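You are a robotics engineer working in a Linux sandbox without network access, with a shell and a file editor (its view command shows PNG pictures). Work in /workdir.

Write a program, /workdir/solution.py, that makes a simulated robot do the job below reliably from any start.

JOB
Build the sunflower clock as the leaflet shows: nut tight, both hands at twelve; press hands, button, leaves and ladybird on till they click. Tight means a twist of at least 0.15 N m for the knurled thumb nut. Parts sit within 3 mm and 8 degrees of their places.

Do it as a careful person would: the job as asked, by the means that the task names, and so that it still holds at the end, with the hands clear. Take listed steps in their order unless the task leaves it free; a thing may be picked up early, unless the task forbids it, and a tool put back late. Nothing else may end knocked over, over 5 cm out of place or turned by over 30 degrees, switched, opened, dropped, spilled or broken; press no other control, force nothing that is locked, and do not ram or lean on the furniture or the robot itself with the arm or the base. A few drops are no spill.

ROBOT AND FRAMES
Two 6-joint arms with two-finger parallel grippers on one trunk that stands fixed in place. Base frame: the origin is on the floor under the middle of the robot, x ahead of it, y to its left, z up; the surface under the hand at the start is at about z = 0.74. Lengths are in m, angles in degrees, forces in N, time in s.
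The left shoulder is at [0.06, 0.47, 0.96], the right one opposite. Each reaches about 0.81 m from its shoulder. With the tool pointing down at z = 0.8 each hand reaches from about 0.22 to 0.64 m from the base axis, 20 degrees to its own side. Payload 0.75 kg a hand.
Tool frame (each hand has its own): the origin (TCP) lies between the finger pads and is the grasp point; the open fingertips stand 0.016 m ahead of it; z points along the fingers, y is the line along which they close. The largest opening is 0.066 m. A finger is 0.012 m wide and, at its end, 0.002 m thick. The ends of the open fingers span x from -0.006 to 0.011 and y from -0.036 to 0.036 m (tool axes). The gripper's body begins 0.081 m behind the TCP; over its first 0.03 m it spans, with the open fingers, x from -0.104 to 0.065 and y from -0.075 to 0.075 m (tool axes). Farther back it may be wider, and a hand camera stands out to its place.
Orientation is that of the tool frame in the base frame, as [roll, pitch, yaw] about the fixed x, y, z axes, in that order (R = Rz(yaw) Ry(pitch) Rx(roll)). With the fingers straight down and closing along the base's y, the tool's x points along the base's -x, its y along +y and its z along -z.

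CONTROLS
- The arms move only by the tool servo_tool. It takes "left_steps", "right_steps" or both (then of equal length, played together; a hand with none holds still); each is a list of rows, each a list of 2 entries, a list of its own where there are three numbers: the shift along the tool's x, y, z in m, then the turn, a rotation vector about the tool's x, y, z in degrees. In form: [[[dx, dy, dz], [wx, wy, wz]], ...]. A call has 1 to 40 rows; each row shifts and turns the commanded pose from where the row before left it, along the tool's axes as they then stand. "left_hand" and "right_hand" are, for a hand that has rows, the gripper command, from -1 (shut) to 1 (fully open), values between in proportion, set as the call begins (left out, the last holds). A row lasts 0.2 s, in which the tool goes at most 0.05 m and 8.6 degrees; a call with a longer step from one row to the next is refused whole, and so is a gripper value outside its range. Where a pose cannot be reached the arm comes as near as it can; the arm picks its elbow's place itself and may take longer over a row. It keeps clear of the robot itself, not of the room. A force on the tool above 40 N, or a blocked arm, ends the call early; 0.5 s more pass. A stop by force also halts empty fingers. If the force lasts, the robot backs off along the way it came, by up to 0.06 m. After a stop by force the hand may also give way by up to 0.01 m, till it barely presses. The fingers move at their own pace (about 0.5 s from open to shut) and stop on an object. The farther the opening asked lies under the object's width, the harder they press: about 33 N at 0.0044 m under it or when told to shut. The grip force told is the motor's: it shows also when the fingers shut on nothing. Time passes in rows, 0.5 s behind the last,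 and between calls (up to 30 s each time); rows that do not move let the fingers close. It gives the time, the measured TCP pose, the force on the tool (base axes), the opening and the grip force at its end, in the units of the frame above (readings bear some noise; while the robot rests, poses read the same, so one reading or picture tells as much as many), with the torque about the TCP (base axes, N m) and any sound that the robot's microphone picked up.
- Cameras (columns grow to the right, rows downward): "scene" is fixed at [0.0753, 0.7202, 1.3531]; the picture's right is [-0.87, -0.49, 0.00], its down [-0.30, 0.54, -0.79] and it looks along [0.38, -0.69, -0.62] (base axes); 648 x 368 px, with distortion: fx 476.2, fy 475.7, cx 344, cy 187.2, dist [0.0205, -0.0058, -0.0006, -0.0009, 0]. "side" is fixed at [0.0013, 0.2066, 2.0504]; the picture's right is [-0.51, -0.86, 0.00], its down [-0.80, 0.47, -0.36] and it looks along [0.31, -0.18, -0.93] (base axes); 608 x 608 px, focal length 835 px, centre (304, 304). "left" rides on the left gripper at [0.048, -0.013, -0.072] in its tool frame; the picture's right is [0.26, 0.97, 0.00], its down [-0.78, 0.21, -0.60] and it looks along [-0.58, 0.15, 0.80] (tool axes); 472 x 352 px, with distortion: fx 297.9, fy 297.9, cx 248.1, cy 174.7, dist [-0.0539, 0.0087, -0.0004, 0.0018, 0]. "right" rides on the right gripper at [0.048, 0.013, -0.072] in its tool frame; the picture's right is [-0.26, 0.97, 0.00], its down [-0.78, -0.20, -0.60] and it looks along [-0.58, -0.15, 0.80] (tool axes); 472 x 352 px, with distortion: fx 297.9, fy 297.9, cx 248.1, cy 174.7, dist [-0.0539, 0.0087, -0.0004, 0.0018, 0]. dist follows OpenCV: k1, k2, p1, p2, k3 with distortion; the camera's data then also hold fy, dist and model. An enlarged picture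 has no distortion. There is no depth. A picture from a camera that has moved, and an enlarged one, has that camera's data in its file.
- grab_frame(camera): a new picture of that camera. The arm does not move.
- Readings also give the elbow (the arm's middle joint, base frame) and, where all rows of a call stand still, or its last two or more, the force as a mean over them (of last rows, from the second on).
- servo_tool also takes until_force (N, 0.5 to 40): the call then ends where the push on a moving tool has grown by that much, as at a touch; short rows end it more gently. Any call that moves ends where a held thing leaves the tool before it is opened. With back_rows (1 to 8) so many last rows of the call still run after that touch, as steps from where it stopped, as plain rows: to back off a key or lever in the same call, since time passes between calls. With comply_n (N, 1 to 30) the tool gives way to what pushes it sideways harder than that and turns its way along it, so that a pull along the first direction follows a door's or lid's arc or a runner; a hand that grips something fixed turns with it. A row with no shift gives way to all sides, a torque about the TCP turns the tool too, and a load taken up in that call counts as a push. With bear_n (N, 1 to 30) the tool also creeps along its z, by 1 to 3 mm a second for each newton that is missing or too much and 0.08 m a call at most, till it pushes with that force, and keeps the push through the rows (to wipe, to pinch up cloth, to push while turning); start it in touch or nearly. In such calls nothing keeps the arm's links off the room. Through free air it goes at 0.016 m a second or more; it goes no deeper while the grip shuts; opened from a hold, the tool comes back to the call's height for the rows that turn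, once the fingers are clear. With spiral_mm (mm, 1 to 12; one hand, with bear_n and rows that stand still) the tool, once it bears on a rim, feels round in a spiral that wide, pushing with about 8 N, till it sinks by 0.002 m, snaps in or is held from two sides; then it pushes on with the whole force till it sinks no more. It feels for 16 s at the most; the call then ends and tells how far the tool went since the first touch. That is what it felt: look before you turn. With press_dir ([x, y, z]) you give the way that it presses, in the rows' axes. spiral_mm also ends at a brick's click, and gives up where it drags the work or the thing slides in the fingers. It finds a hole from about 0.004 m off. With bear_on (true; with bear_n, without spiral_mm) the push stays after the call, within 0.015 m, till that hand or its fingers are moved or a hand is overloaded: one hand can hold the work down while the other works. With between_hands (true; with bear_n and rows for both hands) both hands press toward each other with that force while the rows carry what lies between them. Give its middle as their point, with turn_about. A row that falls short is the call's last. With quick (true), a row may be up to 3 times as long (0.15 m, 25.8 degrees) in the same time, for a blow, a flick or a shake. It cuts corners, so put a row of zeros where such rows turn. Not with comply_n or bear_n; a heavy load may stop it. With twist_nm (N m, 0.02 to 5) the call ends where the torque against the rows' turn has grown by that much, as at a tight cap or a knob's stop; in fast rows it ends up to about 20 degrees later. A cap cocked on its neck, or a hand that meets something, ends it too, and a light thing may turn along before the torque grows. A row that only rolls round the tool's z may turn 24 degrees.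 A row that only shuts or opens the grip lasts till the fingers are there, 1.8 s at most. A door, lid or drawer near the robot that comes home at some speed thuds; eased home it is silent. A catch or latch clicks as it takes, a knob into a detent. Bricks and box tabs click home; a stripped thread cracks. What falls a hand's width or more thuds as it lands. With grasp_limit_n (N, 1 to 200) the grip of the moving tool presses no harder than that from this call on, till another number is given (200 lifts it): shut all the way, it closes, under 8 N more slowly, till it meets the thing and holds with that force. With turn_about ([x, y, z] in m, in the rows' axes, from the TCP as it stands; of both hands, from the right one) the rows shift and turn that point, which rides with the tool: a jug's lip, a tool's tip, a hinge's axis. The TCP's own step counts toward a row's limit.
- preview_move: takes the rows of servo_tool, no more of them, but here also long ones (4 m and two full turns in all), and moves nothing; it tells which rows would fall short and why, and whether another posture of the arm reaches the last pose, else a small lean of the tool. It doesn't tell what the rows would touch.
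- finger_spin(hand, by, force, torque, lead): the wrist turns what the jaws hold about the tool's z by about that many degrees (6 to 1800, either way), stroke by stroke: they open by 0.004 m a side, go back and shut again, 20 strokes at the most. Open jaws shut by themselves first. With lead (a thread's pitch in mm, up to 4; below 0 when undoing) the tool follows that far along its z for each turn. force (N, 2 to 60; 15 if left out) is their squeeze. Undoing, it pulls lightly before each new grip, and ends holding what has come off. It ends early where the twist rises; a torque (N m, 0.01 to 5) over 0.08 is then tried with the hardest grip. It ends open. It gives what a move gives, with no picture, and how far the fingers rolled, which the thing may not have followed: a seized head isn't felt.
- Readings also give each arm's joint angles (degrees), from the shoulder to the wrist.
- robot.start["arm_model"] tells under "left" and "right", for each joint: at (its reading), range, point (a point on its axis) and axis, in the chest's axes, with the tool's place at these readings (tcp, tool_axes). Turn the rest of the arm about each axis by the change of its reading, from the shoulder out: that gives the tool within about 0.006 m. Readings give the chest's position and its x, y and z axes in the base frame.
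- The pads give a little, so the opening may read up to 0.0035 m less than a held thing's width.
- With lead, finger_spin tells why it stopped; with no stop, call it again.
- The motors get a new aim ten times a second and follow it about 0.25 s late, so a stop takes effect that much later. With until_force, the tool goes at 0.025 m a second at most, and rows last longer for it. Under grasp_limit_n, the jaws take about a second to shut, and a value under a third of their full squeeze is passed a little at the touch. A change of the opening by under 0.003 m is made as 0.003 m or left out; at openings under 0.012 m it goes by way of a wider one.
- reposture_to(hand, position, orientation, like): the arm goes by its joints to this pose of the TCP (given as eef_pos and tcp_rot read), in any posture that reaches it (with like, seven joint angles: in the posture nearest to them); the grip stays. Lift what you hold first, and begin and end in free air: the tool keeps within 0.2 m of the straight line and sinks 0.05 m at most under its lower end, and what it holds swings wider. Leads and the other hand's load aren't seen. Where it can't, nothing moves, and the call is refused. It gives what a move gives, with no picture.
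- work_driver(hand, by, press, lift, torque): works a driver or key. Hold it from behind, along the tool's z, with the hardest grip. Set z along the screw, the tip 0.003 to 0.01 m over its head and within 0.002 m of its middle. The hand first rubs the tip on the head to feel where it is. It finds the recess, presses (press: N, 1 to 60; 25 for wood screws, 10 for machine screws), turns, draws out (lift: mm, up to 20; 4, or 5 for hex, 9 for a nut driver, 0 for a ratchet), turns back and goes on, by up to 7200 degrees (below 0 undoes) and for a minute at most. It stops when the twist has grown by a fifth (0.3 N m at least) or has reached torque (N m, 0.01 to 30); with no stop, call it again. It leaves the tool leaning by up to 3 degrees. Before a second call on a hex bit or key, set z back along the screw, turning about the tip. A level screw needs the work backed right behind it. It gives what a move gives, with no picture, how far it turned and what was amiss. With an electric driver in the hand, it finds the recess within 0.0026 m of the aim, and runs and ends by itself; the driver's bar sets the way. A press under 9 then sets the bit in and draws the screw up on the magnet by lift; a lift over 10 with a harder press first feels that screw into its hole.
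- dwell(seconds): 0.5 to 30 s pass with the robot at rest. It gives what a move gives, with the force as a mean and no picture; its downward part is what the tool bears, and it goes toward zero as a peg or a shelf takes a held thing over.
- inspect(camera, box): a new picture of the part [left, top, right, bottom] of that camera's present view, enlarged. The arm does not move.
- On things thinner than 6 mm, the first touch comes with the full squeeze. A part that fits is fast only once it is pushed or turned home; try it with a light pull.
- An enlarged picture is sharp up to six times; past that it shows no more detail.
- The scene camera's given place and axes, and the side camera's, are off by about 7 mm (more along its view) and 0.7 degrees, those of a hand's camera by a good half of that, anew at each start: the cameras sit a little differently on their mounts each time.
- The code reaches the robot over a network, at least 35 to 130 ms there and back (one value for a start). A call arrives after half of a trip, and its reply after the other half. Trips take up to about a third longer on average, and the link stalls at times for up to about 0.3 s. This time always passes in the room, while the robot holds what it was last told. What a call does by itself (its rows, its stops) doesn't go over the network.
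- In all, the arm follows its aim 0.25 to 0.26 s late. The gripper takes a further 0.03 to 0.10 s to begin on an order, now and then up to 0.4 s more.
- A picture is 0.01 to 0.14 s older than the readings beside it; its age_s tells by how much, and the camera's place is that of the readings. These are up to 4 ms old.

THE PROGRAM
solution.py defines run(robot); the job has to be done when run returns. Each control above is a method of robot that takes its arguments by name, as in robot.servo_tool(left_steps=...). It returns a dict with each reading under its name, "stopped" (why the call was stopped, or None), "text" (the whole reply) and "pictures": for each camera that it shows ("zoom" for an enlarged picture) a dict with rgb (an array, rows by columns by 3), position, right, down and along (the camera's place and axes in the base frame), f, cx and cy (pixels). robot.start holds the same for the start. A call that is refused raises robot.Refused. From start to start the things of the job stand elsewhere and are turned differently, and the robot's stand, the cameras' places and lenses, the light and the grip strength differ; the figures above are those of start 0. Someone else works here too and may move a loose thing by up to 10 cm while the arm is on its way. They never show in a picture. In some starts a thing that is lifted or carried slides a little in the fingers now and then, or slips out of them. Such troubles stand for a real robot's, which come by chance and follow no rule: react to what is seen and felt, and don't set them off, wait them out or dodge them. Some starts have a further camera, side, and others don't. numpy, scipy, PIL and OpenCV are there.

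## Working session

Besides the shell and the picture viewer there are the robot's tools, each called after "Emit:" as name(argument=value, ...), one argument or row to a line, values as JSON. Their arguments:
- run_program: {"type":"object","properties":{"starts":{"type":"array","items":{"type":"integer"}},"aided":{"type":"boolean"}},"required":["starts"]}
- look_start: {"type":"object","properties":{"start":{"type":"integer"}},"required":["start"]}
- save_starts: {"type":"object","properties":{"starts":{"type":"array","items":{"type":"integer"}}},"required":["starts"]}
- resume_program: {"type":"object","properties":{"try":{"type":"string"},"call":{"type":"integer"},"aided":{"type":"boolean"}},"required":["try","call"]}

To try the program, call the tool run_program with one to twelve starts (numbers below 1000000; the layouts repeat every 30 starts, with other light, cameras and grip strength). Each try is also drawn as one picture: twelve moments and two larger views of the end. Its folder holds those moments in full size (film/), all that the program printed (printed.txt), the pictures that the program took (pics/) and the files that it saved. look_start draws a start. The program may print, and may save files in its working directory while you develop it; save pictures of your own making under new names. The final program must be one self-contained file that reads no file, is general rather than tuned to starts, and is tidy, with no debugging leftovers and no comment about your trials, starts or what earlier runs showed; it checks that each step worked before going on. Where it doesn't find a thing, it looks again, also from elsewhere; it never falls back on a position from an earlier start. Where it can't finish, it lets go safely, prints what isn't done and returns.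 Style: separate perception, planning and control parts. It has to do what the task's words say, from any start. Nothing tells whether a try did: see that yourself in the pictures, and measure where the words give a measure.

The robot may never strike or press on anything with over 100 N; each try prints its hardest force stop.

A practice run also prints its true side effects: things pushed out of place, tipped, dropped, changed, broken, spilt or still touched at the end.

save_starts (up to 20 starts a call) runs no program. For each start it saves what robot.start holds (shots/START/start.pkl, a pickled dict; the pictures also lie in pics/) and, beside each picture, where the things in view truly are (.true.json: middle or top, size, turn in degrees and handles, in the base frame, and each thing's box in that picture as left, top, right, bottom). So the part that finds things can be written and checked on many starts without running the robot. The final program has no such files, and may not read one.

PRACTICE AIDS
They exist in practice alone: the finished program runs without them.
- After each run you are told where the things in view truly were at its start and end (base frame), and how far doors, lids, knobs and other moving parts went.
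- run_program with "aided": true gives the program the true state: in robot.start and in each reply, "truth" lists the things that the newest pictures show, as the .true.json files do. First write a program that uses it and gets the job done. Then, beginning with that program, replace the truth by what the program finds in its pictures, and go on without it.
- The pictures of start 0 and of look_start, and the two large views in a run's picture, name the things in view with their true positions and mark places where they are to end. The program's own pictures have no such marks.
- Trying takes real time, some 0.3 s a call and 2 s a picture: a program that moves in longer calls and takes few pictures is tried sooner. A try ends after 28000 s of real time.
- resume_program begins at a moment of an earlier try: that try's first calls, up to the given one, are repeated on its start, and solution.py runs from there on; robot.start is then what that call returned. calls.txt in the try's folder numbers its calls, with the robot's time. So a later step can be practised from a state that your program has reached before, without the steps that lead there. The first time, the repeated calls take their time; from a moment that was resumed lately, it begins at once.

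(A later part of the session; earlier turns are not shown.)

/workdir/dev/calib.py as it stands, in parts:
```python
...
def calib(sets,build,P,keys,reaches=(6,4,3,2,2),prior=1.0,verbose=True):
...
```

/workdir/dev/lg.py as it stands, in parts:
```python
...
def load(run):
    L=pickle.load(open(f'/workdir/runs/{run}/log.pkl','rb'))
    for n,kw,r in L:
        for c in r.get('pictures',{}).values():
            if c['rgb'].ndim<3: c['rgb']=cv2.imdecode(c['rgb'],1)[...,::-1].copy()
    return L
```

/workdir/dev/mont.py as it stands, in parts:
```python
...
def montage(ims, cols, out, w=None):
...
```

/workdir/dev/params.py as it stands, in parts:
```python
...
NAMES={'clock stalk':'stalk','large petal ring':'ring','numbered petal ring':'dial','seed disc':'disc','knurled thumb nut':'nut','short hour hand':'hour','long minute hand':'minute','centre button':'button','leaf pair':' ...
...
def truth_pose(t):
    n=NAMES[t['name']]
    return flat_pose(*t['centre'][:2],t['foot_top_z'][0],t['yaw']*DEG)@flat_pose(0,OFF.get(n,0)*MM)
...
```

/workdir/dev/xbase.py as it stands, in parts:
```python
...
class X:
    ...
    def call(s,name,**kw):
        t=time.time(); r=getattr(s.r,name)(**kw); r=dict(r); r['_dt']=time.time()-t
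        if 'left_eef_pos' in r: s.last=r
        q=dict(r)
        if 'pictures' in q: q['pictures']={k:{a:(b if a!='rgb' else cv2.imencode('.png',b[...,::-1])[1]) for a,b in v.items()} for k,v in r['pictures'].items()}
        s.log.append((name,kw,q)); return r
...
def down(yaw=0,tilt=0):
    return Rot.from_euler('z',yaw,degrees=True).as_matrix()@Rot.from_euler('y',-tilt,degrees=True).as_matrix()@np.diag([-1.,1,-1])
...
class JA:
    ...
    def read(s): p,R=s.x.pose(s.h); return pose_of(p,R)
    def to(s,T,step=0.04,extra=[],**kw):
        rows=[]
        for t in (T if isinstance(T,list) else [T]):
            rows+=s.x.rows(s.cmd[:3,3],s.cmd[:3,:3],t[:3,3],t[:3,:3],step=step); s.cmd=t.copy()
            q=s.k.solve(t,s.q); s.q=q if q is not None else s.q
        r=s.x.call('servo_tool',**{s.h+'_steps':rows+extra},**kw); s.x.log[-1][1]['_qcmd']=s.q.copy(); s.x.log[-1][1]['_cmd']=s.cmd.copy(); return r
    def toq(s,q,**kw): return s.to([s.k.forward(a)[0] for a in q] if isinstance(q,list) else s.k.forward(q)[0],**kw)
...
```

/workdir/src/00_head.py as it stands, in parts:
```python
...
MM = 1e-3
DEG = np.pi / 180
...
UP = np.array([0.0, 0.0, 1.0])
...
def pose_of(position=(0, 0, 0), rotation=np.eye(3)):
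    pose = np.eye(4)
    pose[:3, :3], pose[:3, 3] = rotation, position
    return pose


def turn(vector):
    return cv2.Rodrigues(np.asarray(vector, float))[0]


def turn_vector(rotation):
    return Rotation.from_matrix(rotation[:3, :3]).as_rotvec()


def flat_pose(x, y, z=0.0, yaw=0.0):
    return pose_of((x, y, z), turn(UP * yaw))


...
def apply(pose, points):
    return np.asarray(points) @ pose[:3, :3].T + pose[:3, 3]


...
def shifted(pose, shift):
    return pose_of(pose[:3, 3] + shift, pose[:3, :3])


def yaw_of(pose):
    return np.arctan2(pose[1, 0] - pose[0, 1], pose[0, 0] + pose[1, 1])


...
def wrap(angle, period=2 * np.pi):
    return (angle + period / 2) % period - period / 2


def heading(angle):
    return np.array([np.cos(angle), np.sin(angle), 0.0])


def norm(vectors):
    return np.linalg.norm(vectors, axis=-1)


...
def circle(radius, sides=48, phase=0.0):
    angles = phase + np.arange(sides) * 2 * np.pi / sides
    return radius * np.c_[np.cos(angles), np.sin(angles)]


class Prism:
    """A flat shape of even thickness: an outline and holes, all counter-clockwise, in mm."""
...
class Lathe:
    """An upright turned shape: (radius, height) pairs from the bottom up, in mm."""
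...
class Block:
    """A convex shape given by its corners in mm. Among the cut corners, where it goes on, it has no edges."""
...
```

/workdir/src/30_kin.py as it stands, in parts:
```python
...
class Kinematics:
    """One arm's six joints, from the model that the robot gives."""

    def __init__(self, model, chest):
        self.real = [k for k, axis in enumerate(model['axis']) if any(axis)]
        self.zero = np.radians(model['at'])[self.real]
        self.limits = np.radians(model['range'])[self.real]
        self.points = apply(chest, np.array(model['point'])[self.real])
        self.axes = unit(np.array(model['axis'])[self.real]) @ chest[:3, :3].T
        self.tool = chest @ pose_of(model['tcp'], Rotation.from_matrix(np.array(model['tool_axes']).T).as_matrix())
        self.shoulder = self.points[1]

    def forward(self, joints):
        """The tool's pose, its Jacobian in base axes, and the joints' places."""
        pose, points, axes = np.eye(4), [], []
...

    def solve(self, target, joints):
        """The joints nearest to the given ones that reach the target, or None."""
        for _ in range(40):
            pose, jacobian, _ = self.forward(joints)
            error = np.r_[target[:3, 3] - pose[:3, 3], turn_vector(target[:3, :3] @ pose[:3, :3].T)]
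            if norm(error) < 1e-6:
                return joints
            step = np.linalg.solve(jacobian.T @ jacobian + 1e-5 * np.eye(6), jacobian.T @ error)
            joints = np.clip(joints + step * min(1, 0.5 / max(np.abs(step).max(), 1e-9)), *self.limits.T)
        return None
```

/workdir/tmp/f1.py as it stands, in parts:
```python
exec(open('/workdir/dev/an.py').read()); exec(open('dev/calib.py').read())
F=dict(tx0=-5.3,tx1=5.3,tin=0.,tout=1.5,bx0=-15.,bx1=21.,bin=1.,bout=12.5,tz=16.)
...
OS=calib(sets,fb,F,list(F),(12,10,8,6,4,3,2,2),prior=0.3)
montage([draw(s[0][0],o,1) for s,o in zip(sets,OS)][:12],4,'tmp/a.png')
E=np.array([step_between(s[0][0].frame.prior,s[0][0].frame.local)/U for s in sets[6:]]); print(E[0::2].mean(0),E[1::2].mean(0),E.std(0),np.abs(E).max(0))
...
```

View /workdir/tmp/a.png

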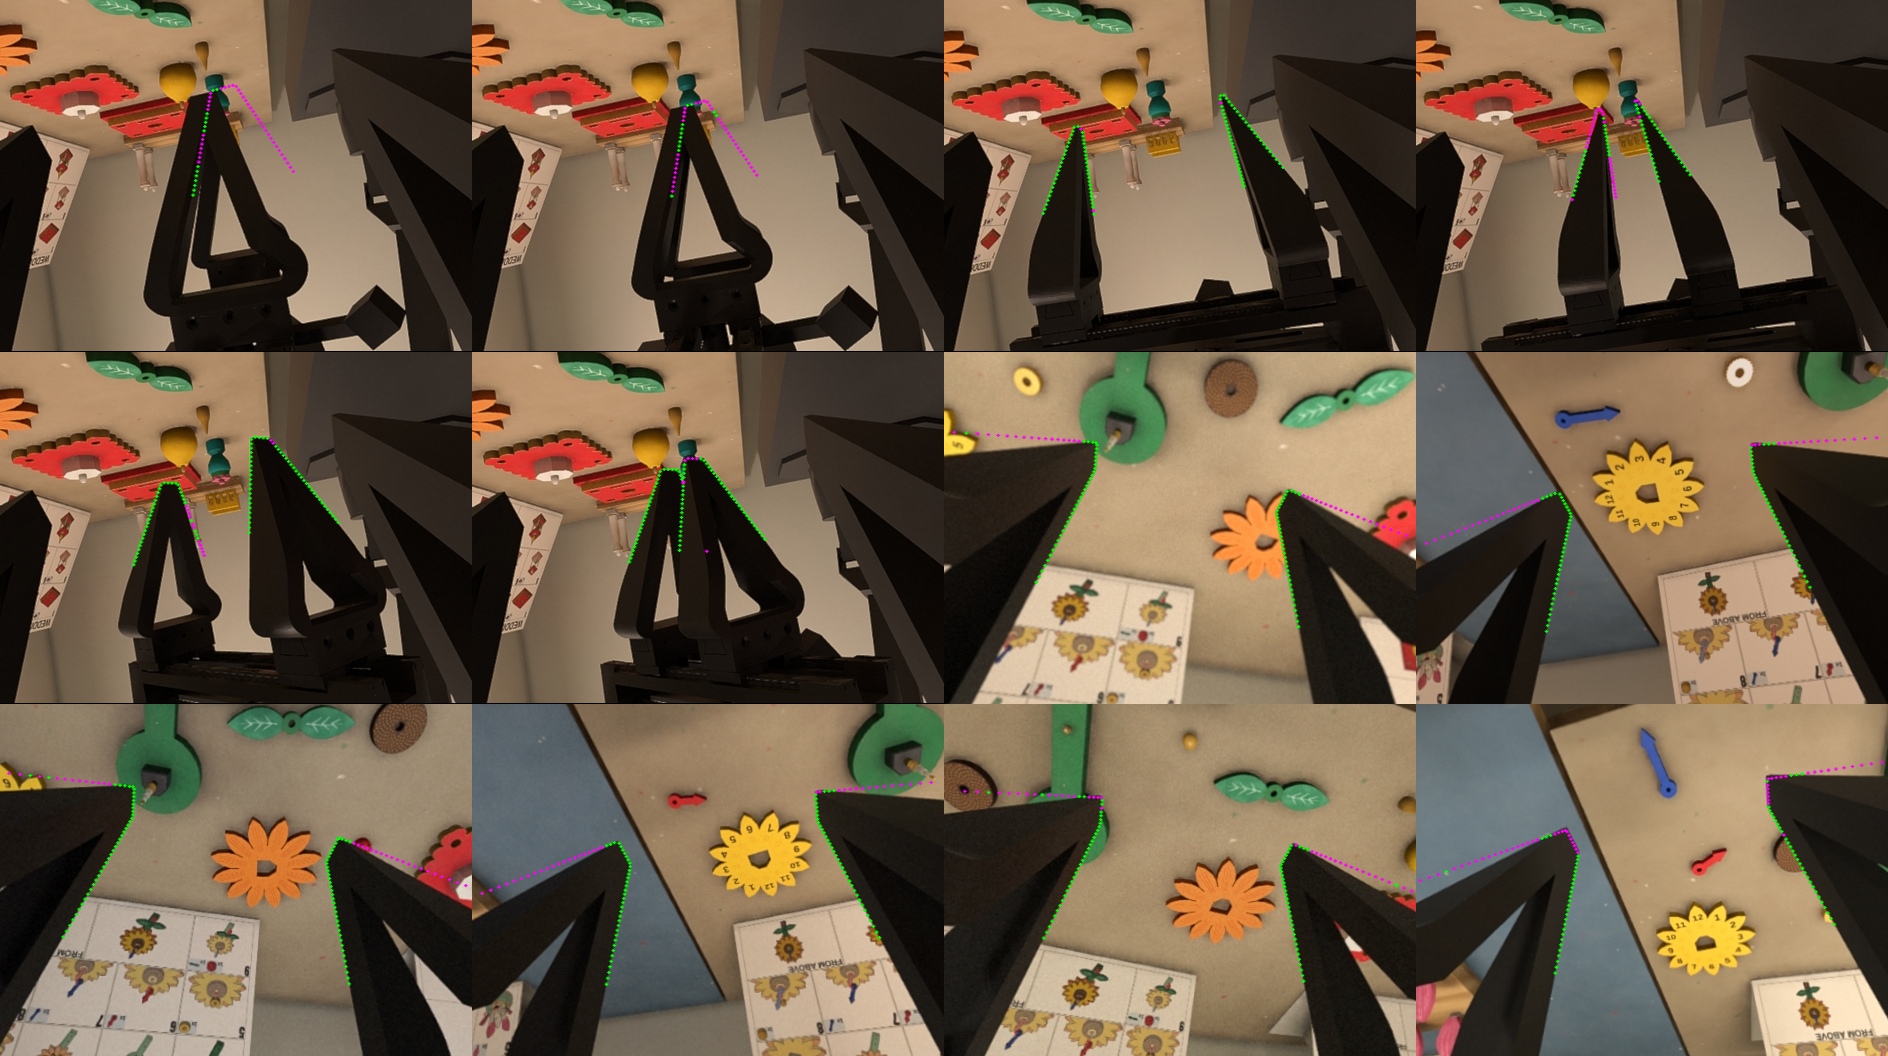

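```bash
cd /workdir && sed -i 's/^F=dict.*/F=dict(tx0=-1,tx1=8.5,tin=0.,tout=1.0,bx0=-14.,bx1=17.,bin=3.5,bout=15,tz=16.)/' tmp/f1.py && sed -i 's/montage(\[draw(s\[0\]\[0\],o,1) for s,o in zip(sets,OS)\]\[:12\]/montage([draw(s[0][0],o,1) for s,o in zip(sets,OS)][:8]/' tmp/f1.py && python3 tmp/f1.py
```

```text
0 {'fm': 0.69, 'fp': 0.69} 1.819
1 {'fm': 0.87, 'fp': 0.86} 0.97
2 {'fm': 0.91, 'fp': 0.93} 0.305
3 {'fm': 0.92, 'fp': 0.94} 0.174
4 {'fm': 0.93, 'fp': 0.94} 0.264
5 {'fm': 0.93, 'fp': 0.94} 0.186
6 {'fm': 0.93, 'fp': 0.94} 0.127
7 {'fm': 0.94, 'fp': 0.94} 0.052
tx0=0.16(0.34) tx1=10.10(0.32) tin=-0.12(0.12) tout=1.54(0.14) bx0=-13.20(0.39) bx1=17.78(0.32) bin=3.49(0.15) bout=17.94(0.31) tz=13.96(0.42)
[ 0.11  0.31 -0.4  -0.    0.08 -0.1 ] [-0.18 -0.04  0.38 -0.01 -0.05  0.05] [2.33 2.43 3.93 0.16 0.17 0.25] [ 5.33  6.66 10.86  0.45  0.41  0.6 ]
```

View /workdir/tmp/a.png

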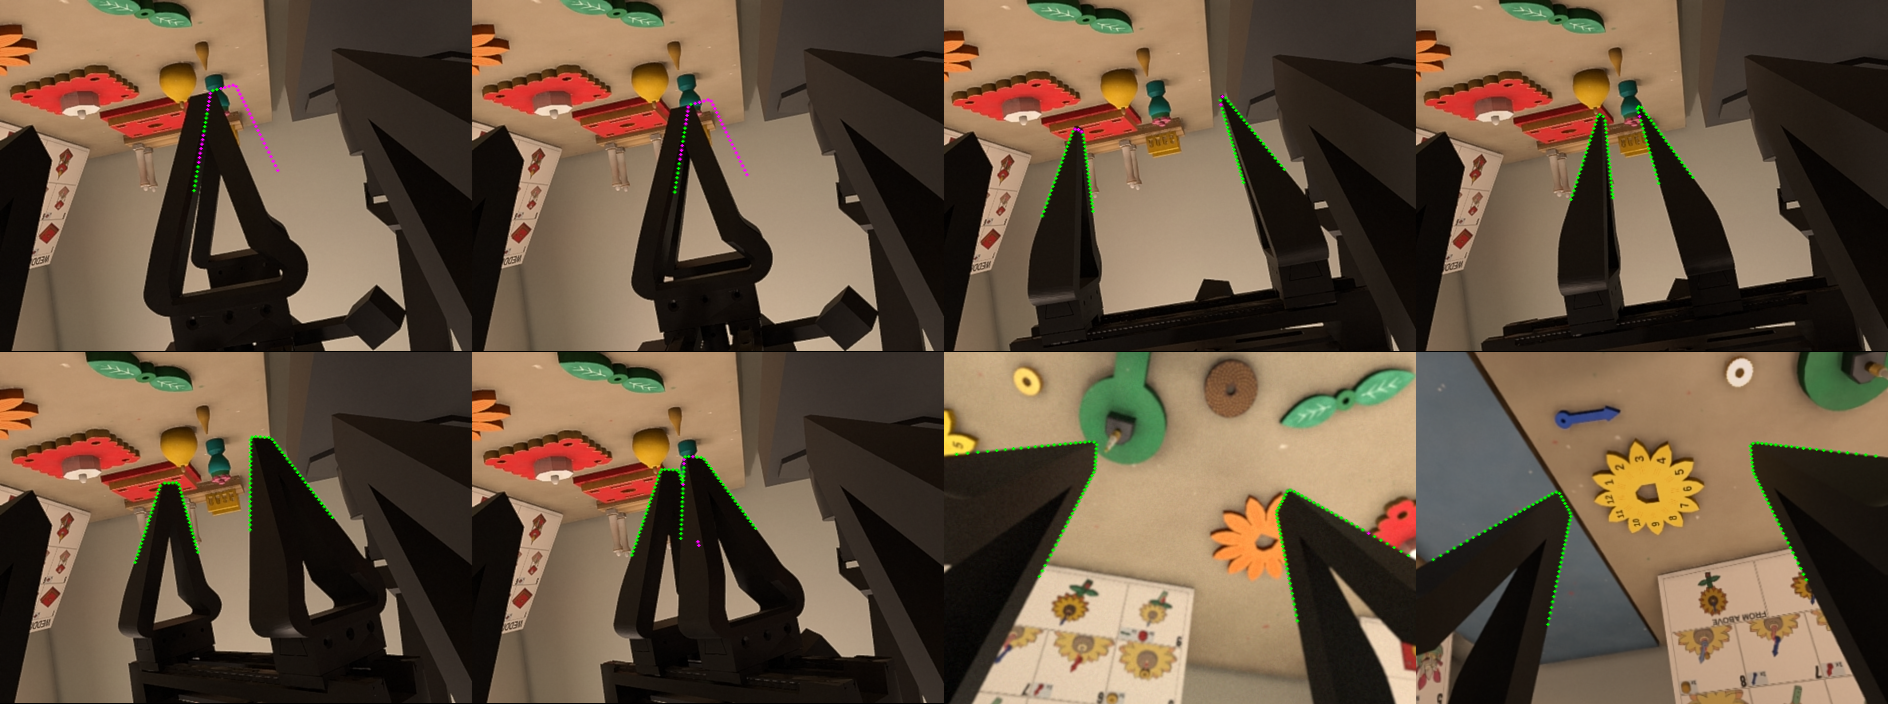

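```bash
cd /workdir
cat > dev/lay.py <<'E'
import glob
def layout(s):
    T={}
    for f in glob.glob(f'/workdir/shots/{s}/pics/*.true.json'):
        d=json.load(open(f))
        for t in (d if isinstance(d,list) else d.get('things',d)): T[NAMES.get(t['name'],t['name'])]=t
    return T
E
cat > tmp/l1.py <<'E'
exec(open('/workdir/dev/an.py').read()); exec(open('dev/lay.py').read())
ims=[]; 
COL=dict(stalk=(0,140,0),ring=(0,120,255),dial=(0,220,220),disc=(30,60,110),nut=(150,150,150),hour=(0,0,255),minute=(255,0,0),button=(0,160,200),ladybird=(80,0,180),leaves=(100,220,100))
for s in range(30):
    T=layout(s); im=np.full((240,380,3),255,np.uint8)
    def px(p): p=np.atleast_2d(p); return np.int32(np.c_[(0.6-p[:,1])*380,(0.76-p[:,0])*380])
    for y in (0.47,-0.47): cv2.circle(im,tuple(px([0.06,y])[0]),int(0.57*380),(200,200,200))
    for n,t in T.items():
        if n in S:
            for so in S[n]:
                if isinstance(so,Prism): cv2.fillPoly(im,[px(apply(truth_pose(t),np.c_[so.loops[0],0*so.loops[0][:,0]]))],COL[n])
                elif n!='stalk': cv2.circle(im,tuple(px(t['centre'])[0]),4,COL[n],-1)
        else:
            c=np.array([(-1,-1,0),(1,-1,0),(1,1,0),(-1,1,0)])*t['size']/2; cv2.polylines(im,[px(apply(flat_pose(*t['centre'][:2],0,t['yaw']*DEG),c))],True,(0,0,0))
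    cv2.putText(im,str(s),(4,16),0,0.5,(0,0,0)); cv2.rectangle(im,(0,0),(379,239),(0,0,0)); ims.append(im)
    if len([n for n in T if n in S])<10: print(s,'missing',set(S)-set(T))
montage(ims,5,'tmp/a.png')
print(set(n for s in range(30) for n in layout(s) if n not in S))
E
python3 tmp/l1.py
```

```text
{'spire', 'leaflet', 'lotus petal', 'onion dome', 'flower urn', 'pavilion roof'}
```

View /workdir/tmp/a.png

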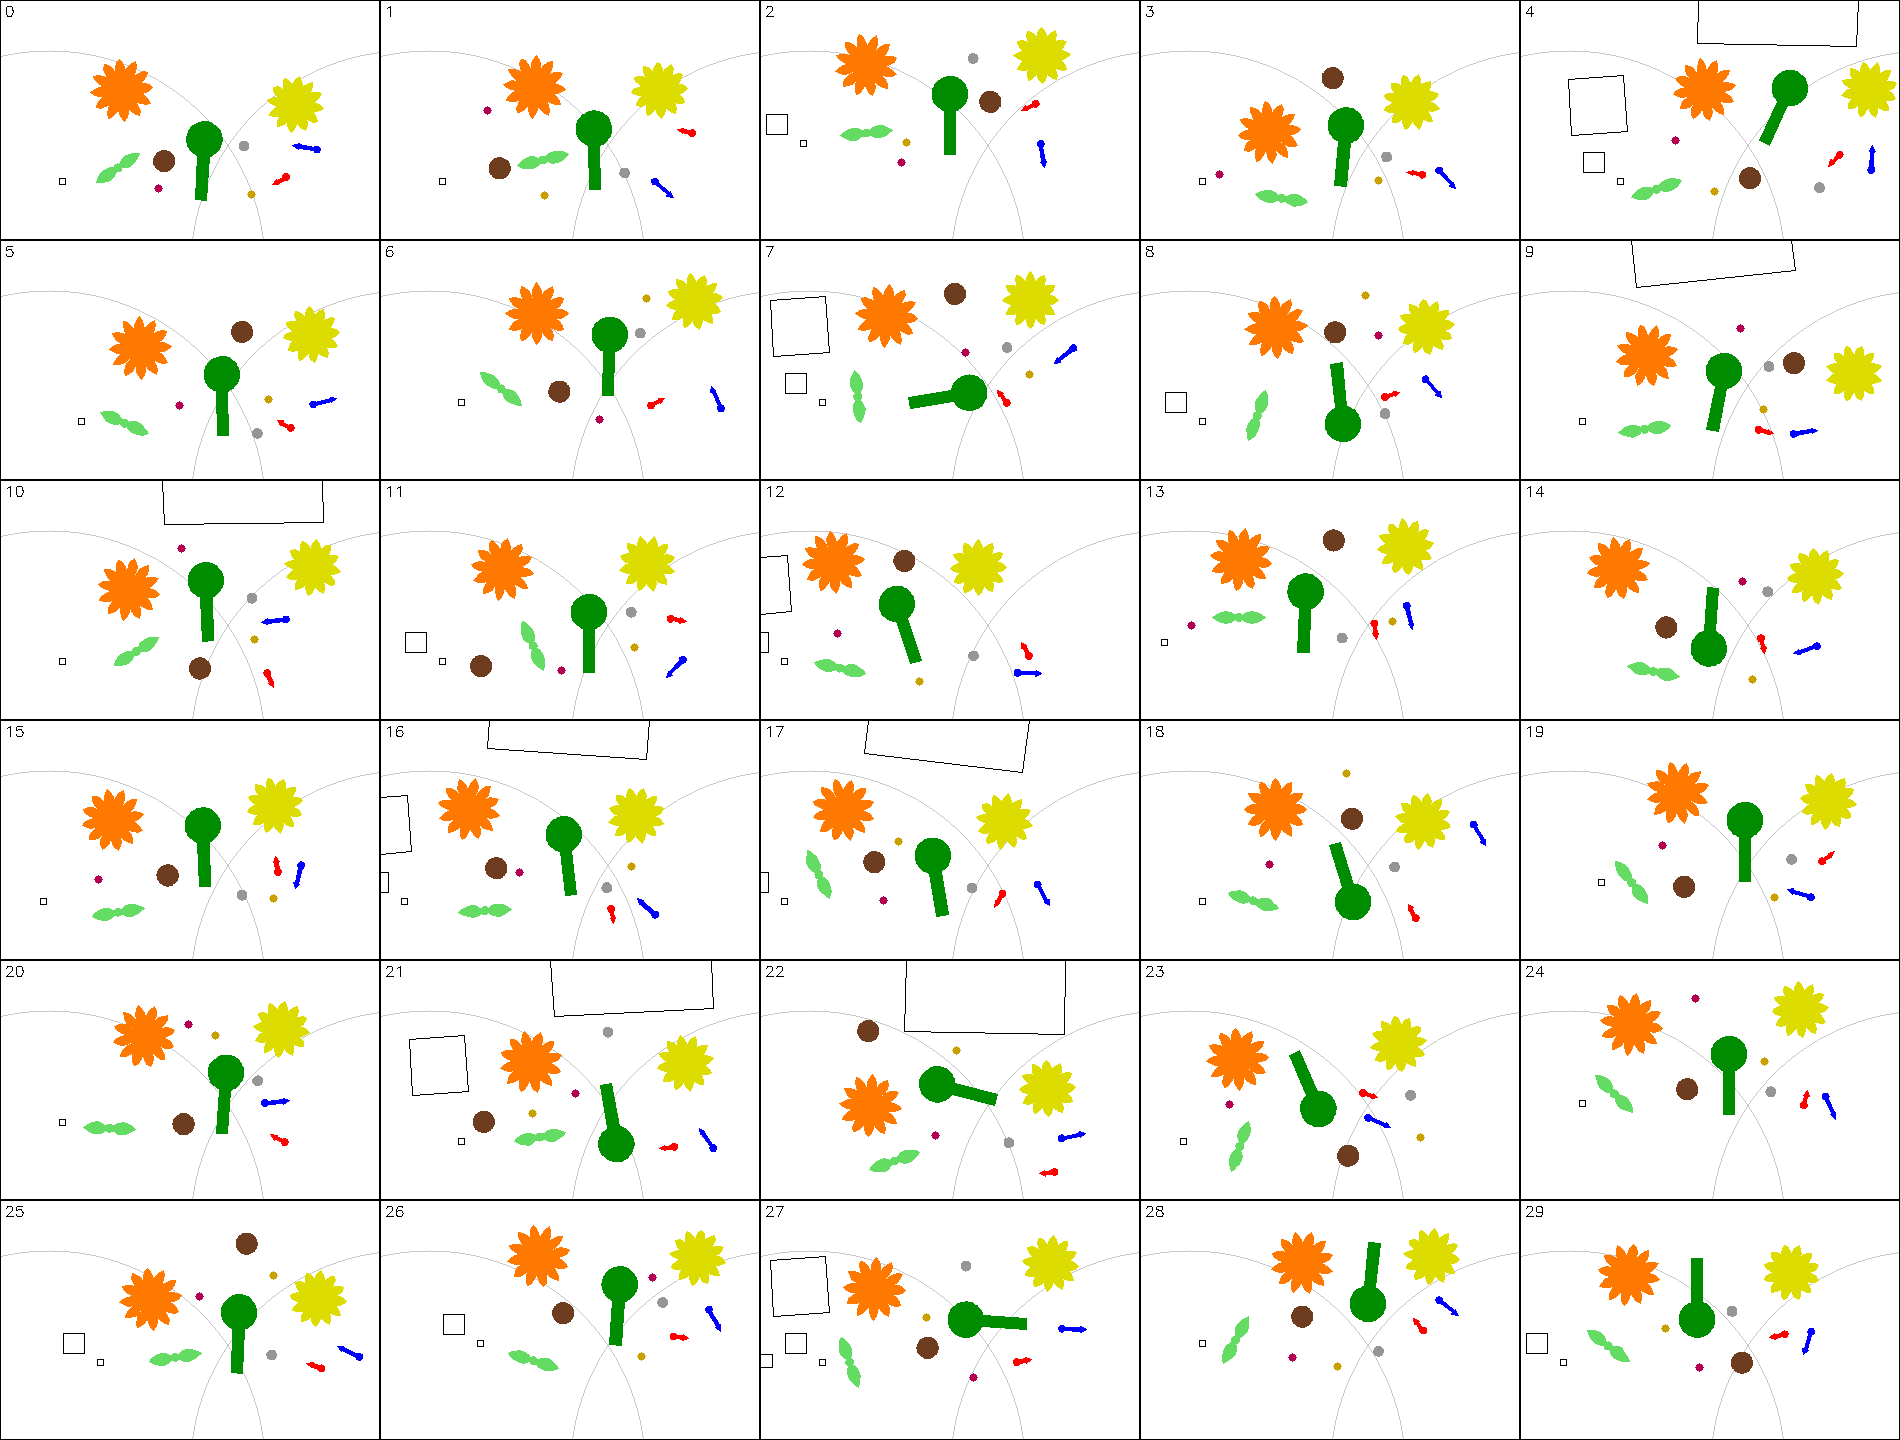

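```bash
cd /workdir && cat > dev/e5.py <<'E'
def run(robot):
    x=X(robot); rng=np.random.default_rng(1)
    A=JA(x,'left'); B=JA(x,'right')
    B.to(pose_of([0.30,-0.45,1.0],down(20)))
    base=pose_of([0.33,0.0,0.89],down(-60))
    A.to(base); q0=A.q.copy()
    print(x.call('preview_move',left_steps=[[[0,0,0.01],[0,0,0]]])['text'])
    def readq(): return A.k.solve(A.read(),q0)
    Z=[[[0,0,0],[0,0,0]]]
    up=A.k.solve(shifted(base,UP*0.02),q0)-q0; print('up',np.degrees(up))
    s=np.sign(up); s[[0,3,5]]=1
    amp=np.radians([1.0,2.0,1.4,1.2,1.2,1.2])
    def methods(name,q):
        if name=='B1': return [q+s*amp*2,q+s*amp*2,q]
        if name=='B4': return [q+s*amp*2]+[q+s*amp*k for k in (2,1.5,1,0.5,0)]
        if name=='C1': return [q+s*amp*k for k in (1.5,-1.3,1.1,-0.95,0.8,-0.65,0.5,-0.35,0.2,0)]
        if name=='C2': return [q+s*amp*k for k in np.repeat((1.2,-1.05,0.9,-0.8,0.7,-0.6,0.5,-0.4,0.3,-0.2,0),2)]
        if name=='C3': return [q+s*amp*k*(-1)**i for i,k in enumerate(np.r_[np.linspace(1.3,0.15,24),0])]
    for name in ('B1','B4','C1','C2','C3'):
        E=[];Q=[];D=[]
        for t in range(16):
            T=shifted(base,rng.uniform(-3,3,3)*MM); q=A.k.solve(T,q0)
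            A.toq(methods(name,q),extra=Z); p=A.read()[:3,3]
            E.append((A.read()[:3,3]-T[:3,3])/MM@base[:3,:3]); Q.append(np.degrees(readq()-q))
            if t%4==0: x.call('dwell',seconds=3); D.append((A.read()[:3,3]-p)/MM)
        print(name,'mean',np.mean(E,0).round(2),'sd',np.std(E,0).round(2),'q',np.mean(Q,0).round(2),np.std(Q,0).round(2),'creep',np.abs(D).max(0).round(1))
E
cat src/00_head.py src/30_kin.py dev/xbase.py dev/e5.py > solution.py
```

```text
(no output)
```

Emit:
run_program(
  starts=[0,8,3],
  aided=true,
)

```text
start 0: the program ran to its end; ended at 444 s after 103 calls; force stops 0; side effects: none; picture: runs/010_start0/film.png
truly, at the start (base frame, m): clock stalk middle [0.336, 0.065, 0.787], turned -93.0 degrees; large petal ring middle [0.523, 0.279, 0.745], turned -100.0 degrees; numbered petal ring middle [0.485, -0.177, 0.745], turned 172.0 degrees; seed disc middle [0.336, 0.168, 0.746], turned -102.0 degrees; knurled thumb nut middle [0.376, -0.042, 0.745], turned 170.0 degrees; short hour hand middle [0.286, -0.139, 0.745], turned 30.0 degrees; long minute hand middle [0.371, -0.207, 0.745], turned -9.0 degrees; centre button middle [0.248, -0.061, 0.747], turned 34.0 degrees; leaf pair middle [0.318, 0.29, 0.746], turned -66.0 degrees; foam ladybird middle [0.263, 0.183, 0.749], turned -142.0 degrees; spire middle [0.282, 0.435, 0.758], turned -90.0 degrees
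truly, at the end (base frame, m): clock stalk middle [0.336, 0.065, 0.787], turned -93.0 degrees; large petal ring middle [0.523, 0.279, 0.745], turned -100.0 degrees; numbered petal ring middle [0.485, -0.177, 0.745], turned 172.0 degrees; seed disc middle [0.336, 0.168, 0.746], turned -102.0 degrees; knurled thumb nut middle [0.376, -0.042, 0.745], turned 170.0 degrees; short hour hand middle [0.286, -0.139, 0.745], turned 30.0 degrees; long minute hand middle [0.371, -0.207, 0.745], turned -9.0 degrees; centre button middle [0.248, -0.061, 0.747], turned 34.0 degrees; leaf pair middle [0.318, 0.29, 0.746], turned -66.0 degrees; foam ladybird middle [0.263, 0.183, 0.749], turned -142.0 degrees; lotus petal middle [0.458, -0.599, 0.788], turned -90.0 degrees; lotus petal middle [0.458, -0.675, 0.788], turned -90.0 degrees; lotus petal middle [0.578, -0.633, 0.788], turned -90.0 degrees; petal rack middle [0.497, -0.675, 0.753], turned -90.0 degrees; lotus petal middle [0.458, -0.751, 0.788], turned -90.0 degrees; leaflet middle [0.747, -0.008, 0.873], turned -90.0 degrees
every row is in reach
up [-1.25309693e-06 -7.58262346e-01 -2.47535304e+00  1.31186136e-04
  3.23361903e+00 -8.12322194e-05]
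B1 mean [-2.35  0.18 -5.91] sd [0.9  1.27 0.91] q [-0.01 -0.01 -1.12 -0.02  0.71  0.34] [0.14 0.27 0.49 0.13 0.31 0.13] creep [0.1 0.4 1.2]
B4 mean [-1.81 -1.15 -5.92] sd [0.63 0.49 0.81] q [ 0.12 -0.29 -0.62 -0.    0.34  0.37] [0.07 0.21 0.36 0.1  0.24 0.15] creep [0.5 0.6 3.1]
C1 mean [0.47 0.59 2.35] sd [0.73 0.79 1.34] q [ 0.02  0.45 -0.37 -0.23  0.44  0.16] [0.09 0.15 0.28 0.05 0.18 0.13] creep [0.1 0.5 0.3]
C2 mean [0.57 0.11 3.27] sd [0.85 0.53 2.26] q [ 0.11  0.67 -0.59 -0.32  0.66  0.04] [0.07 0.21 0.31 0.11 0.23 0.12] creep [0.2 0.4 0.8]
C3 mean [-0.06 -0.83  3.7 ] sd [1.01 0.63 1.59] q [ 0.21  0.88 -0.91 -0.34  0.8  -0.08] [0.06 0.19 0.39 0.07 0.23 0.19] creep [0.1 0.2 0.7]

start 8: the program ran to its end; ended at 436 s after 103 calls; force stops 0; side effects: none; picture: runs/010_start8/film.png
truly, at the start (base frame, m): clock stalk middle [0.333, 0.072, 0.787], turned 96.0 degrees; large petal ring middle [0.53, 0.242, 0.745], turned -72.0 degrees; numbered petal ring middle [0.531, -0.153, 0.745], turned -174.0 degrees; seed disc middle [0.517, 0.086, 0.746], turned 32.0 degrees; knurled thumb nut middle [0.303, -0.045, 0.745], turned 1.0 degrees; short hour hand middle [0.352, -0.06, 0.745], turned -163.0 degrees; long minute hand middle [0.373, -0.17, 0.745], turned 132.0 degrees; centre button middle [0.614, 0.006, 0.747], turned 47.0 degrees; leaf pair middle [0.298, 0.291, 0.746], turned -29.0 degrees; foam ladybird middle [0.509, -0.027, 0.749], turned -62.0 degrees; spire middle [0.282, 0.435, 0.758], turned -90.0 degrees; onion dome middle [0.332, 0.505, 0.77], turned -90.0 degrees
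truly, at the end (base frame, m): clock stalk middle [0.333, 0.072, 0.787], turned 96.0 degrees; large petal ring middle [0.53, 0.242, 0.745], turned -72.0 degrees; numbered petal ring middle [0.531, -0.153, 0.745], turned -174.0 degrees; seed disc middle [0.517, 0.086, 0.746], turned 32.0 degrees; knurled thumb nut middle [0.303, -0.045, 0.745], turned 1.0 degrees; short hour hand middle [0.352, -0.06, 0.745], turned -163.0 degrees; long minute hand middle [0.373, -0.17, 0.745], turned 132.0 degrees; centre button middle [0.614, 0.006, 0.747], turned 47.0 degrees; leaf pair middle [0.298, 0.291, 0.746], turned -29.0 degrees; foam ladybird middle [0.509, -0.027, 0.749], turned -62.0 degrees; lotus petal middle [0.458, -0.599, 0.788], turned -90.0 degrees; lotus petal middle [0.458, -0.675, 0.788], turned -90.0 degrees; petal rack middle [0.497, -0.675, 0.753], turned -90.0 degrees; lotus petal middle [0.578, -0.633, 0.788], turned -90.0 degrees; lotus petal middle [0.458, -0.751, 0.788], turned -90.0 degrees; lotus petal middle [0.578, -0.717, 0.788], turned -90.0 degrees
every row is in reach
up [ 1.61715939e-09 -7.56249939e-01 -2.47854990e+00 -5.20898747e-05
  3.23479983e+00  5.89121038e-05]
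B1 mean [-1.46  0.81 -5.85] sd [0.52 0.41 0.69] q [-0.1  -0.29 -0.61  0.03  0.43  0.24] [0.05 0.16 0.29 0.11 0.22 0.12] creep [0.2 0.2 1.3]
B4 mean [-1.21 -0.1  -4.99] sd [0.39 0.54 0.82] q [ 0.03 -0.38 -0.26 -0.06  0.11  0.17] [0.05 0.11 0.27 0.08 0.23 0.18] creep [0.1 0.3 1. ]
C1 mean [-0.03  0.44  3.52] sd [0.35 0.65 1.08] q [ 0.06  0.58 -0.39 -0.3   0.27  0.15] [0.07 0.1  0.24 0.06 0.23 0.11] creep [0.1 0.3 0.4]
C2 mean [0.28 0.33 4.21] sd [0.47 0.52 1.42] q [ 0.14  0.79 -0.63 -0.47  0.59  0.24] [0.08 0.14 0.23 0.1  0.21 0.15] creep [0.3 0.5 0.8]
C3 mean [-0.31  0.31  3.47] sd [0.37 0.44 1.5 ] q [ 0.11  0.78 -0.76 -0.4   0.58 -0.17] [0.05 0.15 0.25 0.04 0.27 0.21] creep [0.2 0.2 0.5]

start 3: the program ran to its end; ended at 438 s after 103 calls; force stops 0; side effects: none; picture: runs/010_start3/film.png
truly, at the start (base frame, m): clock stalk middle [0.373, 0.063, 0.787], turned -95.0 degrees; large petal ring middle [0.411, 0.26, 0.745], turned 81.0 degrees; numbered petal ring middle [0.491, -0.115, 0.745], turned 167.0 degrees; seed disc middle [0.554, 0.093, 0.746], turned 77.0 degrees; knurled thumb nut middle [0.347, -0.049, 0.745], turned -138.0 degrees; short hour hand middle [0.303, -0.127, 0.745], turned -10.0 degrees; long minute hand middle [0.291, -0.206, 0.745], turned 133.0 degrees; centre button middle [0.285, -0.028, 0.747], turned 41.0 degrees; leaf pair middle [0.238, 0.227, 0.746], turned -108.0 degrees; foam ladybird middle [0.302, 0.392, 0.749], turned 83.0 degrees; spire middle [0.282, 0.435, 0.758], turned -90.0 degrees
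truly, at the end (base frame, m): clock stalk middle [0.373, 0.063, 0.787], turned -95.0 degrees; large petal ring middle [0.411, 0.26, 0.745], turned 81.0 degrees; numbered petal ring middle [0.491, -0.115, 0.745], turned 167.0 degrees; seed disc middle [0.554, 0.093, 0.746], turned 77.0 degrees; knurled thumb nut middle [0.347, -0.049, 0.745], turned -138.0 degrees; short hour hand middle [0.303, -0.127, 0.745], turned -10.0 degrees; long minute hand middle [0.291, -0.206, 0.745], turned 133.0 degrees; centre button middle [0.285, -0.028, 0.747], turned 41.0 degrees; leaf pair middle [0.238, 0.227, 0.746], turned -108.0 degrees; foam ladybird middle [0.302, 0.392, 0.749], turned 83.0 degrees; lotus petal middle [0.458, -0.599, 0.788], turned -90.0 degrees; lotus petal middle [0.458, -0.675, 0.788], turned -90.0 degrees; lotus petal middle [0.578, -0.633, 0.788], turned -90.0 degrees; petal rack middle [0.497, -0.675, 0.753], turned -90.0 degrees; lotus petal middle [0.458, -0.751, 0.788], turned -90.0 degrees; leaflet middle [0.754, 0.036, 0.873], turned -93.0 degrees
every row is in reach
up [-6.04709956e-09 -7.60541400e-01 -2.47116938e+00 -5.80719683e-05
  3.23171077e+00  2.18679335e-05]
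B1 mean [-1.65  0.09 -5.51] sd [1.02 0.97 0.77] q [-0.02 -0.24 -0.62  0.02  0.38  0.22] [0.11 0.29 0.54 0.13 0.31 0.15] creep [0.4 0.8 1.8]
B4 mean [-2.1  -0.49 -5.36] sd [0.53 0.7  0.72] q [ 0.05 -0.13 -0.79  0.    0.43  0.27] [0.1  0.22 0.34 0.11 0.23 0.22] creep [0.2 0.3 1.2]
C1 mean [0.31 0.17 3.4 ] sd [0.7  0.92 1.61] q [ 0.04  0.59 -0.43 -0.15  0.41  0.14] [0.11 0.14 0.31 0.09 0.22 0.15] creep [0.3 0.4 0.6]
C2 mean [-0.59  0.62  3.37] sd [0.8  0.94 1.7 ] q [ 0.05  0.94 -1.07 -0.32  0.83  0.09] [0.09 0.23 0.42 0.11 0.31 0.12] creep [0.2 0.4 0.7]
C3 mean [-1.05 -0.61  3.12] sd [1.04 0.67 2.05] q [ 0.19  1.11 -1.43 -0.33  1.09 -0.03] [0.08 0.22 0.29 0.09 0.11 0.17] creep [0.6 0.7 0.5]
```

```bash
cd /workdir
cat > src/10_kit.py <<'E'


# =============================================================================
# The kit and the gripper (sizes in mm)
# =============================================================================

def turned(points, degrees):
    return np.asarray(points, float) @ turn(UP * degrees * DEG)[:2, :2].T


def arc(radius, start, end, count):
    angles = np.linspace(start, end, count)
    return radius * np.c_[np.cos(angles), np.sin(angles)]


def mirrored(half):
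    """A petal or leaf along x from its upper edge, which starts at the tip."""
    return [(u, -v) for u, v in half[:0:-1]] + half


def house(half_width, eaves, ridge, top, bottom):
    return [(-half_width, bottom), (half_width, bottom), (half_width, eaves),
            (ridge, top), (-ridge, top), (-half_width, eaves)]


def petal_ring(petal, phase):
    outline = np.vstack([turned(petal, phase + 30 * k) for k in range(12)])
    return [Prism(outline, [house(14.8, 5.3, 5.35, 15.8, -12.8)], 0, 10.55)]


def washer(radius, hole, thickness):
    return [Prism(circle(radius), [circle(hole, 24)], 0, thickness)]


def clock_hand(length, hole):
    neck = np.arcsin(4.5 / 8.92)
    arrow = [(4.5, length - 16.9), (7.5, length - 15), (0, length), (-7.5, length - 15), (-4.5, length - 16.9)]
    return [Prism([*arrow, *arc(8.92, np.pi / 2 + neck, 2.5 * np.pi - neck, 32)], [circle(hole, 24)], 0, 8.95)]


def leaf_pair():
    leaf = mirrored([(69.1, 0), (61.5, 5.8), (54, 10.1), (45, 13.9), (34, 15.9), (23, 14.1), (15.5, 10.5), (8.5, 4.6)])
    return washer(10.45, 3.66, 11.6) + [Prism(turned(leaf, angle), [], 0, 11.6) for angle in (10, 190)]


def stalk_shape():
    neck = np.arcsin(15 / 46.8)
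    plate = [(-15, -160), (15, -160), *arc(46.8, neck - np.pi / 2, 1.5 * np.pi - neck, 64)]
    shaft = [[(3.85, 41.3), (3.85, 64)], [(2.67, 64), (2.67, 77.8)], [(1.93, 77.8), (1.93, 88.2)],
             [(1.3, 88.2), (1.3, 92.9), (0.8, 94.4)]]
    return ([Prism(plate, [], 0, 21.5), Prism(house(14, 5, 5.8, 14.07, -12), [], 21.5, 41.3)]
            + [Lathe(profile) for profile in shaft]
            + [Lathe([(2.93, 21.5), (2.93, 28.8), (1.44, 30.8)], (0, y)) for y in (-112, -144)])


@dataclass(frozen=True)
class Pinch:
    """Where the fingertips take a part: their middle, the bearing of the tool's x axis, and the part's width there."""
    x: float
    y: float
    z: float
    bearing: float
    width: float


@dataclass(eq=False)
class Kind:
    """A part of the kit. Its frame has its origin at the foot of its hole and, once built in, the stalk's axes."""
    name: str
    solids: list
    period: int             # the turn in degrees after which it looks the same; 0 if it is round
    pinches: list
    seat: tuple = ()        # where its origin ends on the stalk
    entry: float = 0.0      # the height of the post's tip that it goes over
    clicks: bool = False

    def seat_pose(self):
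        return pose_of(np.array(self.seat) * MM)


def rim_pinches(width):
    return [Pinch(0, 0, 1.5, bearing, width) for bearing in range(0, 360, 15)]


def hub_pinches(axis, width):
    return [Pinch(0, 0, 1.5, bearing, width) for bearing in (axis, axis + 180)]


def petal_pinches(phase, radius, width):
    """Across each pair of neighbouring petals, where their outer edges run parallel."""
    return [Pinch(*turned((radius, 0), bearing), 1.5, bearing, width) for bearing in range(phase, 360, 30)]


STALK = Kind('stalk', stalk_shape(), 360, [Pinch(0, y, 5, b, 30) for y in (-62, -75, -90) for b in (90, 270)])
RING = Kind('large petal ring',
            petal_ring(mirrored([(81.9, 0), (72.8, 7.4), (60.7, 11.7), (49.3, 12.4), (38.4, 9.6)]), 15),
            360, petal_pinches(0, 60, 54), (0, 0, 22), 94.4)
DIAL = Kind('numbered petal ring', petal_ring(mirrored([(73.9, 0), (65.75, 7.5), (54.8, 11.65), (46, 12.3)])[:-1], 0),
            360, petal_pinches(15, 53, 51), (0, 0, 32.6), 94.4)
DISC = Kind('seed disc', washer(27.9, 4.68, 11.6), 0, rim_pinches(56), (0, 0, 43.2), 94.4)
NUT = Kind('thumb nut', washer(12.86, 4.53, 9.6), 0, rim_pinches(26), (0, 0, 54.8), 94.4)
HOUR = Kind('hour hand', clock_hand(40.9, 3.02), 360, hub_pinches(90, 18), (0, 0, 66), 94.4, True)
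MINUTE = Kind('minute hand', clock_hand(63.9, 2.31), 360, hub_pinches(90, 18), (0, 0, 78), 94.4, True)
BUTTON = Kind('button', [Lathe([(7.47, 0), (7.47, 8.3), (5.7, 11.5), (2.8, 13.5), (0.2, 14)])],
              0, rim_pinches(15), (0, 0, 88), 94.4, True)
LEAVES = Kind('leaves', leaf_pair(), 180, hub_pinches(10, 21), (0, -112, 22), 30.8, True)
LADYBIRD = Kind('ladybird', [Lathe([(11.6, 0), (11.6, 9.3), (10.15, 13.4), (6.7, 16.5), (0.2, 17.6)])],
                0, rim_pinches(23), (0, -144, 22), 30.8, True)
STEPS = (RING, DIAL, DISC, NUT, HOUR, MINUTE, BUTTON, LEAVES, LADYBIRD)
KIT = (STALK, *STEPS)

FULL_OPENING = 66 * MM
FINGERTIPS = np.array([4.0, 0.0, 15.0]) * MM
HANGING = np.diag([1.0, -1.0, -1.0])


def box_corners(xs, ys, zs):
    return list(itertools.product(xs, ys, zs))


def finger_shape(side):
    """The blade of the finger on that side of the tool's y, with the inner face of its tip at y = 0."""
    return Block(box_corners((-0.8, 9.1), (-0.1 * side, 1.55 * side), (14,)),
                 box_corners((-14.2, 16.8), (3.5 * side, 17.9 * side), (-24,)))


def finger_root(side):
    return Block([], box_corners((-14.2, 16.8), (3.5 * side, 17.9 * side), (-24,))
                 + box_corners((-28, 27), (5 * side, 24 * side), (-62,)))


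PALM = Block([], box_corners((-104, 30), (-75, 75), (-81, -130)))
CAMERA_HOUSING = Block([], box_corners((34, 66), (-28, 28), (-68, -110)))
E
python3 - <<'E'
s=open('/workdir/src/30_kin.py').read()
a=s.index('    def solve(')
s=s[:a]+'''    def correction(self, joints, target):
        """A step of the joints toward the target that stays small where the wrist is stretched, and the error."""
        pose, jacobian, _ = self.forward(joints)
        error = self.WEIGHTS * np.r_[target[:3, 3] - pose[:3, 3], turn_vector(target[:3, :3] @ pose[:3, :3].T)]
        jacobian = self.WEIGHTS[:, None] * jacobian
        return np.linalg.solve(jacobian.T @ jacobian + 1e-4 * np.eye(6), jacobian.T @ error), norm(error)

    def solve(self, target, joints):
        """The joints nearest to the given ones that come closest to the target, and how far they miss it."""
        for _ in range(25):
            step, miss = self.correction(joints, target)
            if miss < 1e-6:
                break
            joints = np.clip(joints + step * min(1, 0.5 / max(np.abs(step).max(), 1e-9)), *self.limits.T)
        return joints, miss

    def posture(self, target):
        """The joints, with the elbow up and the forearm not rolled over, that reach the target; or None."""
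        away = self.wrist(target) - self.shoulder
        waist = -np.arctan2(away[1], away[0])
        bend = np.arccos(min(norm(away) / self.span, 0.999))
        rise = np.arctan2(away[2], np.hypot(*away[:2]))
        dip = np.arctan2(-target[2, 2], target[:3, 2] @ heading(-waist))
        roll = wrap(waist + yaw_of(target @ pose_of(rotation=HANGING)) + np.pi)
        guess = self.zero + (np.array([waist, 0, 0, 0, 0, roll]) - self.zero) * [1, 0, 0, 1, 0, 1]
        guess[[1, 2, 4]] += self.pitches(rise + bend, rise - bend, -dip)
        joints, miss = self.solve(target, np.clip(guess, *self.limits.T))
        return joints if miss < 2 * MM and abs(joints[3]) < 80 * DEG else None

    def pitches(self, upper_arm, forearm, tool):
        """How far shoulder, elbow and wrist turn from their zero to give the links these slopes."""
        links = [self.points[2] - self.shoulder, self.points[4] - self.points[2], self.tool[:3, 2]]
        slopes = np.array([np.arctan2(link[2], link @ heading(-self.zero[0])) for link in links])
        return -np.diff(np.r_[0, np.array([upper_arm, forearm, tool]) - slopes])

    def wrist(self, target):
        return target[:3, 3] - self.hand_length * target[:3, 2]

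    def spare_reach(self, target):
        return self.span - norm(self.wrist(target) - self.shoulder)
'''
s=s.replace('''model that the robot gives."""
''','''model that the robot gives."""
    WEIGHTS = np.repeat([1.0, 0.15], 3)
''').replace('''        self.shoulder = self.points[1]
''','''        self.shoulder = self.points[1]
        self.span = norm(self.points[2] - self.shoulder) + norm(self.points[4] - self.points[2])
        self.hand_length = norm(self.tool[:3, 3] - self.points[4])
''')
open('/workdir/src/30_kin.py','w').write(s)
E
cat > tmp/k1.py <<'E'
import pickle,time
for f in ('00_head','10_kit','30_kin'): exec(open(f'src/{f}.py').read())
st=pickle.load(open('shots/5/start.pkl','rb')); np.set_printoptions(precision=1,suppress=True)
for h,s in (('left',1),('right',-1)):
    k=Kinematics(st['arm_model'][h],pose_of(st['chest position'])); print(k.span,k.hand_length)
    for (x,y,z,b,t) in [(0.33,0,0.76,130,0),(0.33,0,0.9,0,0),(0.3,0.4,0.76,30,0),(0.6,0,0.755,139,40),(0.48,0.1,0.755,139,40),(0.4,0.2,0.755,139,40),(0.48,0.1,0.755,110,25),(0.25,0.15,0.89,120,45)]:
        T=pose_of((x,s*y,z),turn(UP*b*s*DEG)@turn([0,t*DEG,0])@HANGING); t0=time.time(); q=k.posture(T); print(None if q is None else np.degrees(q),round(k.spare_reach(T),3),T[:3,2],round(time.time()-t0,4))
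E
python3 tmp/k1.py
```

```text
0.6058132041297731 0.19972773968580326
[60.1 52.6 64.2  0.  63.2 10.1] 0.064 [ 0.  0. -1.] 0.0009
[  60.1   42.    56.3   -0.    81.7 -119.9] 0.046 [ 0.  0. -1.] 0.0007
[  16.2   14.4  142.5   -0.1   23.  -133.7] 0.356 [ 0.  0. -1.] 0.0006
None 0.016 [ 0.5 -0.4 -0.8] 0.0043
[41.4 42.  99.6  7.9 -1.6 -7.6] 0.171 [ 0.5 -0.4 -0.8] 0.0043
[ 37.4  30.2 129.6  -6.9 -19.8   3.7] 0.295 [ 0.5 -0.4 -0.8] 0.001
[ 36.6  45.6  83.9  26.1  31.9 -53.5] 0.118 [ 0.1 -0.4 -0.9] 0.001
[ 58.8  -3.6 144.2  -8.3  -5.6   7.4] 0.364 [ 0.4 -0.6 -0.7] 0.004
0.6059156067897007 0.1998232468958504
[60.1 52.6 64.2  0.  63.2 10.1] 0.064 [ 0.  0. -1.] 0.0023
None 0.046 [ 0.  0. -1.] 0.0043
None 0.356 [ 0.  0. -1.] 0.0042
None 0.016 [ 0.5  0.4 -0.8] 0.0043
[ 41.5  42.   99.6  11.8  -1.6 -11.5] 0.171 [ 0.5  0.4 -0.8] 0.0042
[ 37.4  30.1 129.6  -6.9 -19.8   3.7] 0.296 [ 0.5  0.4 -0.8] 0.0016
[ 36.6  45.6  83.9  26.1  31.9 -53.5] 0.118 [ 0.1  0.4 -0.9] 0.0018
None 0.364 [ 0.4  0.6 -0.7] 0.0043
```

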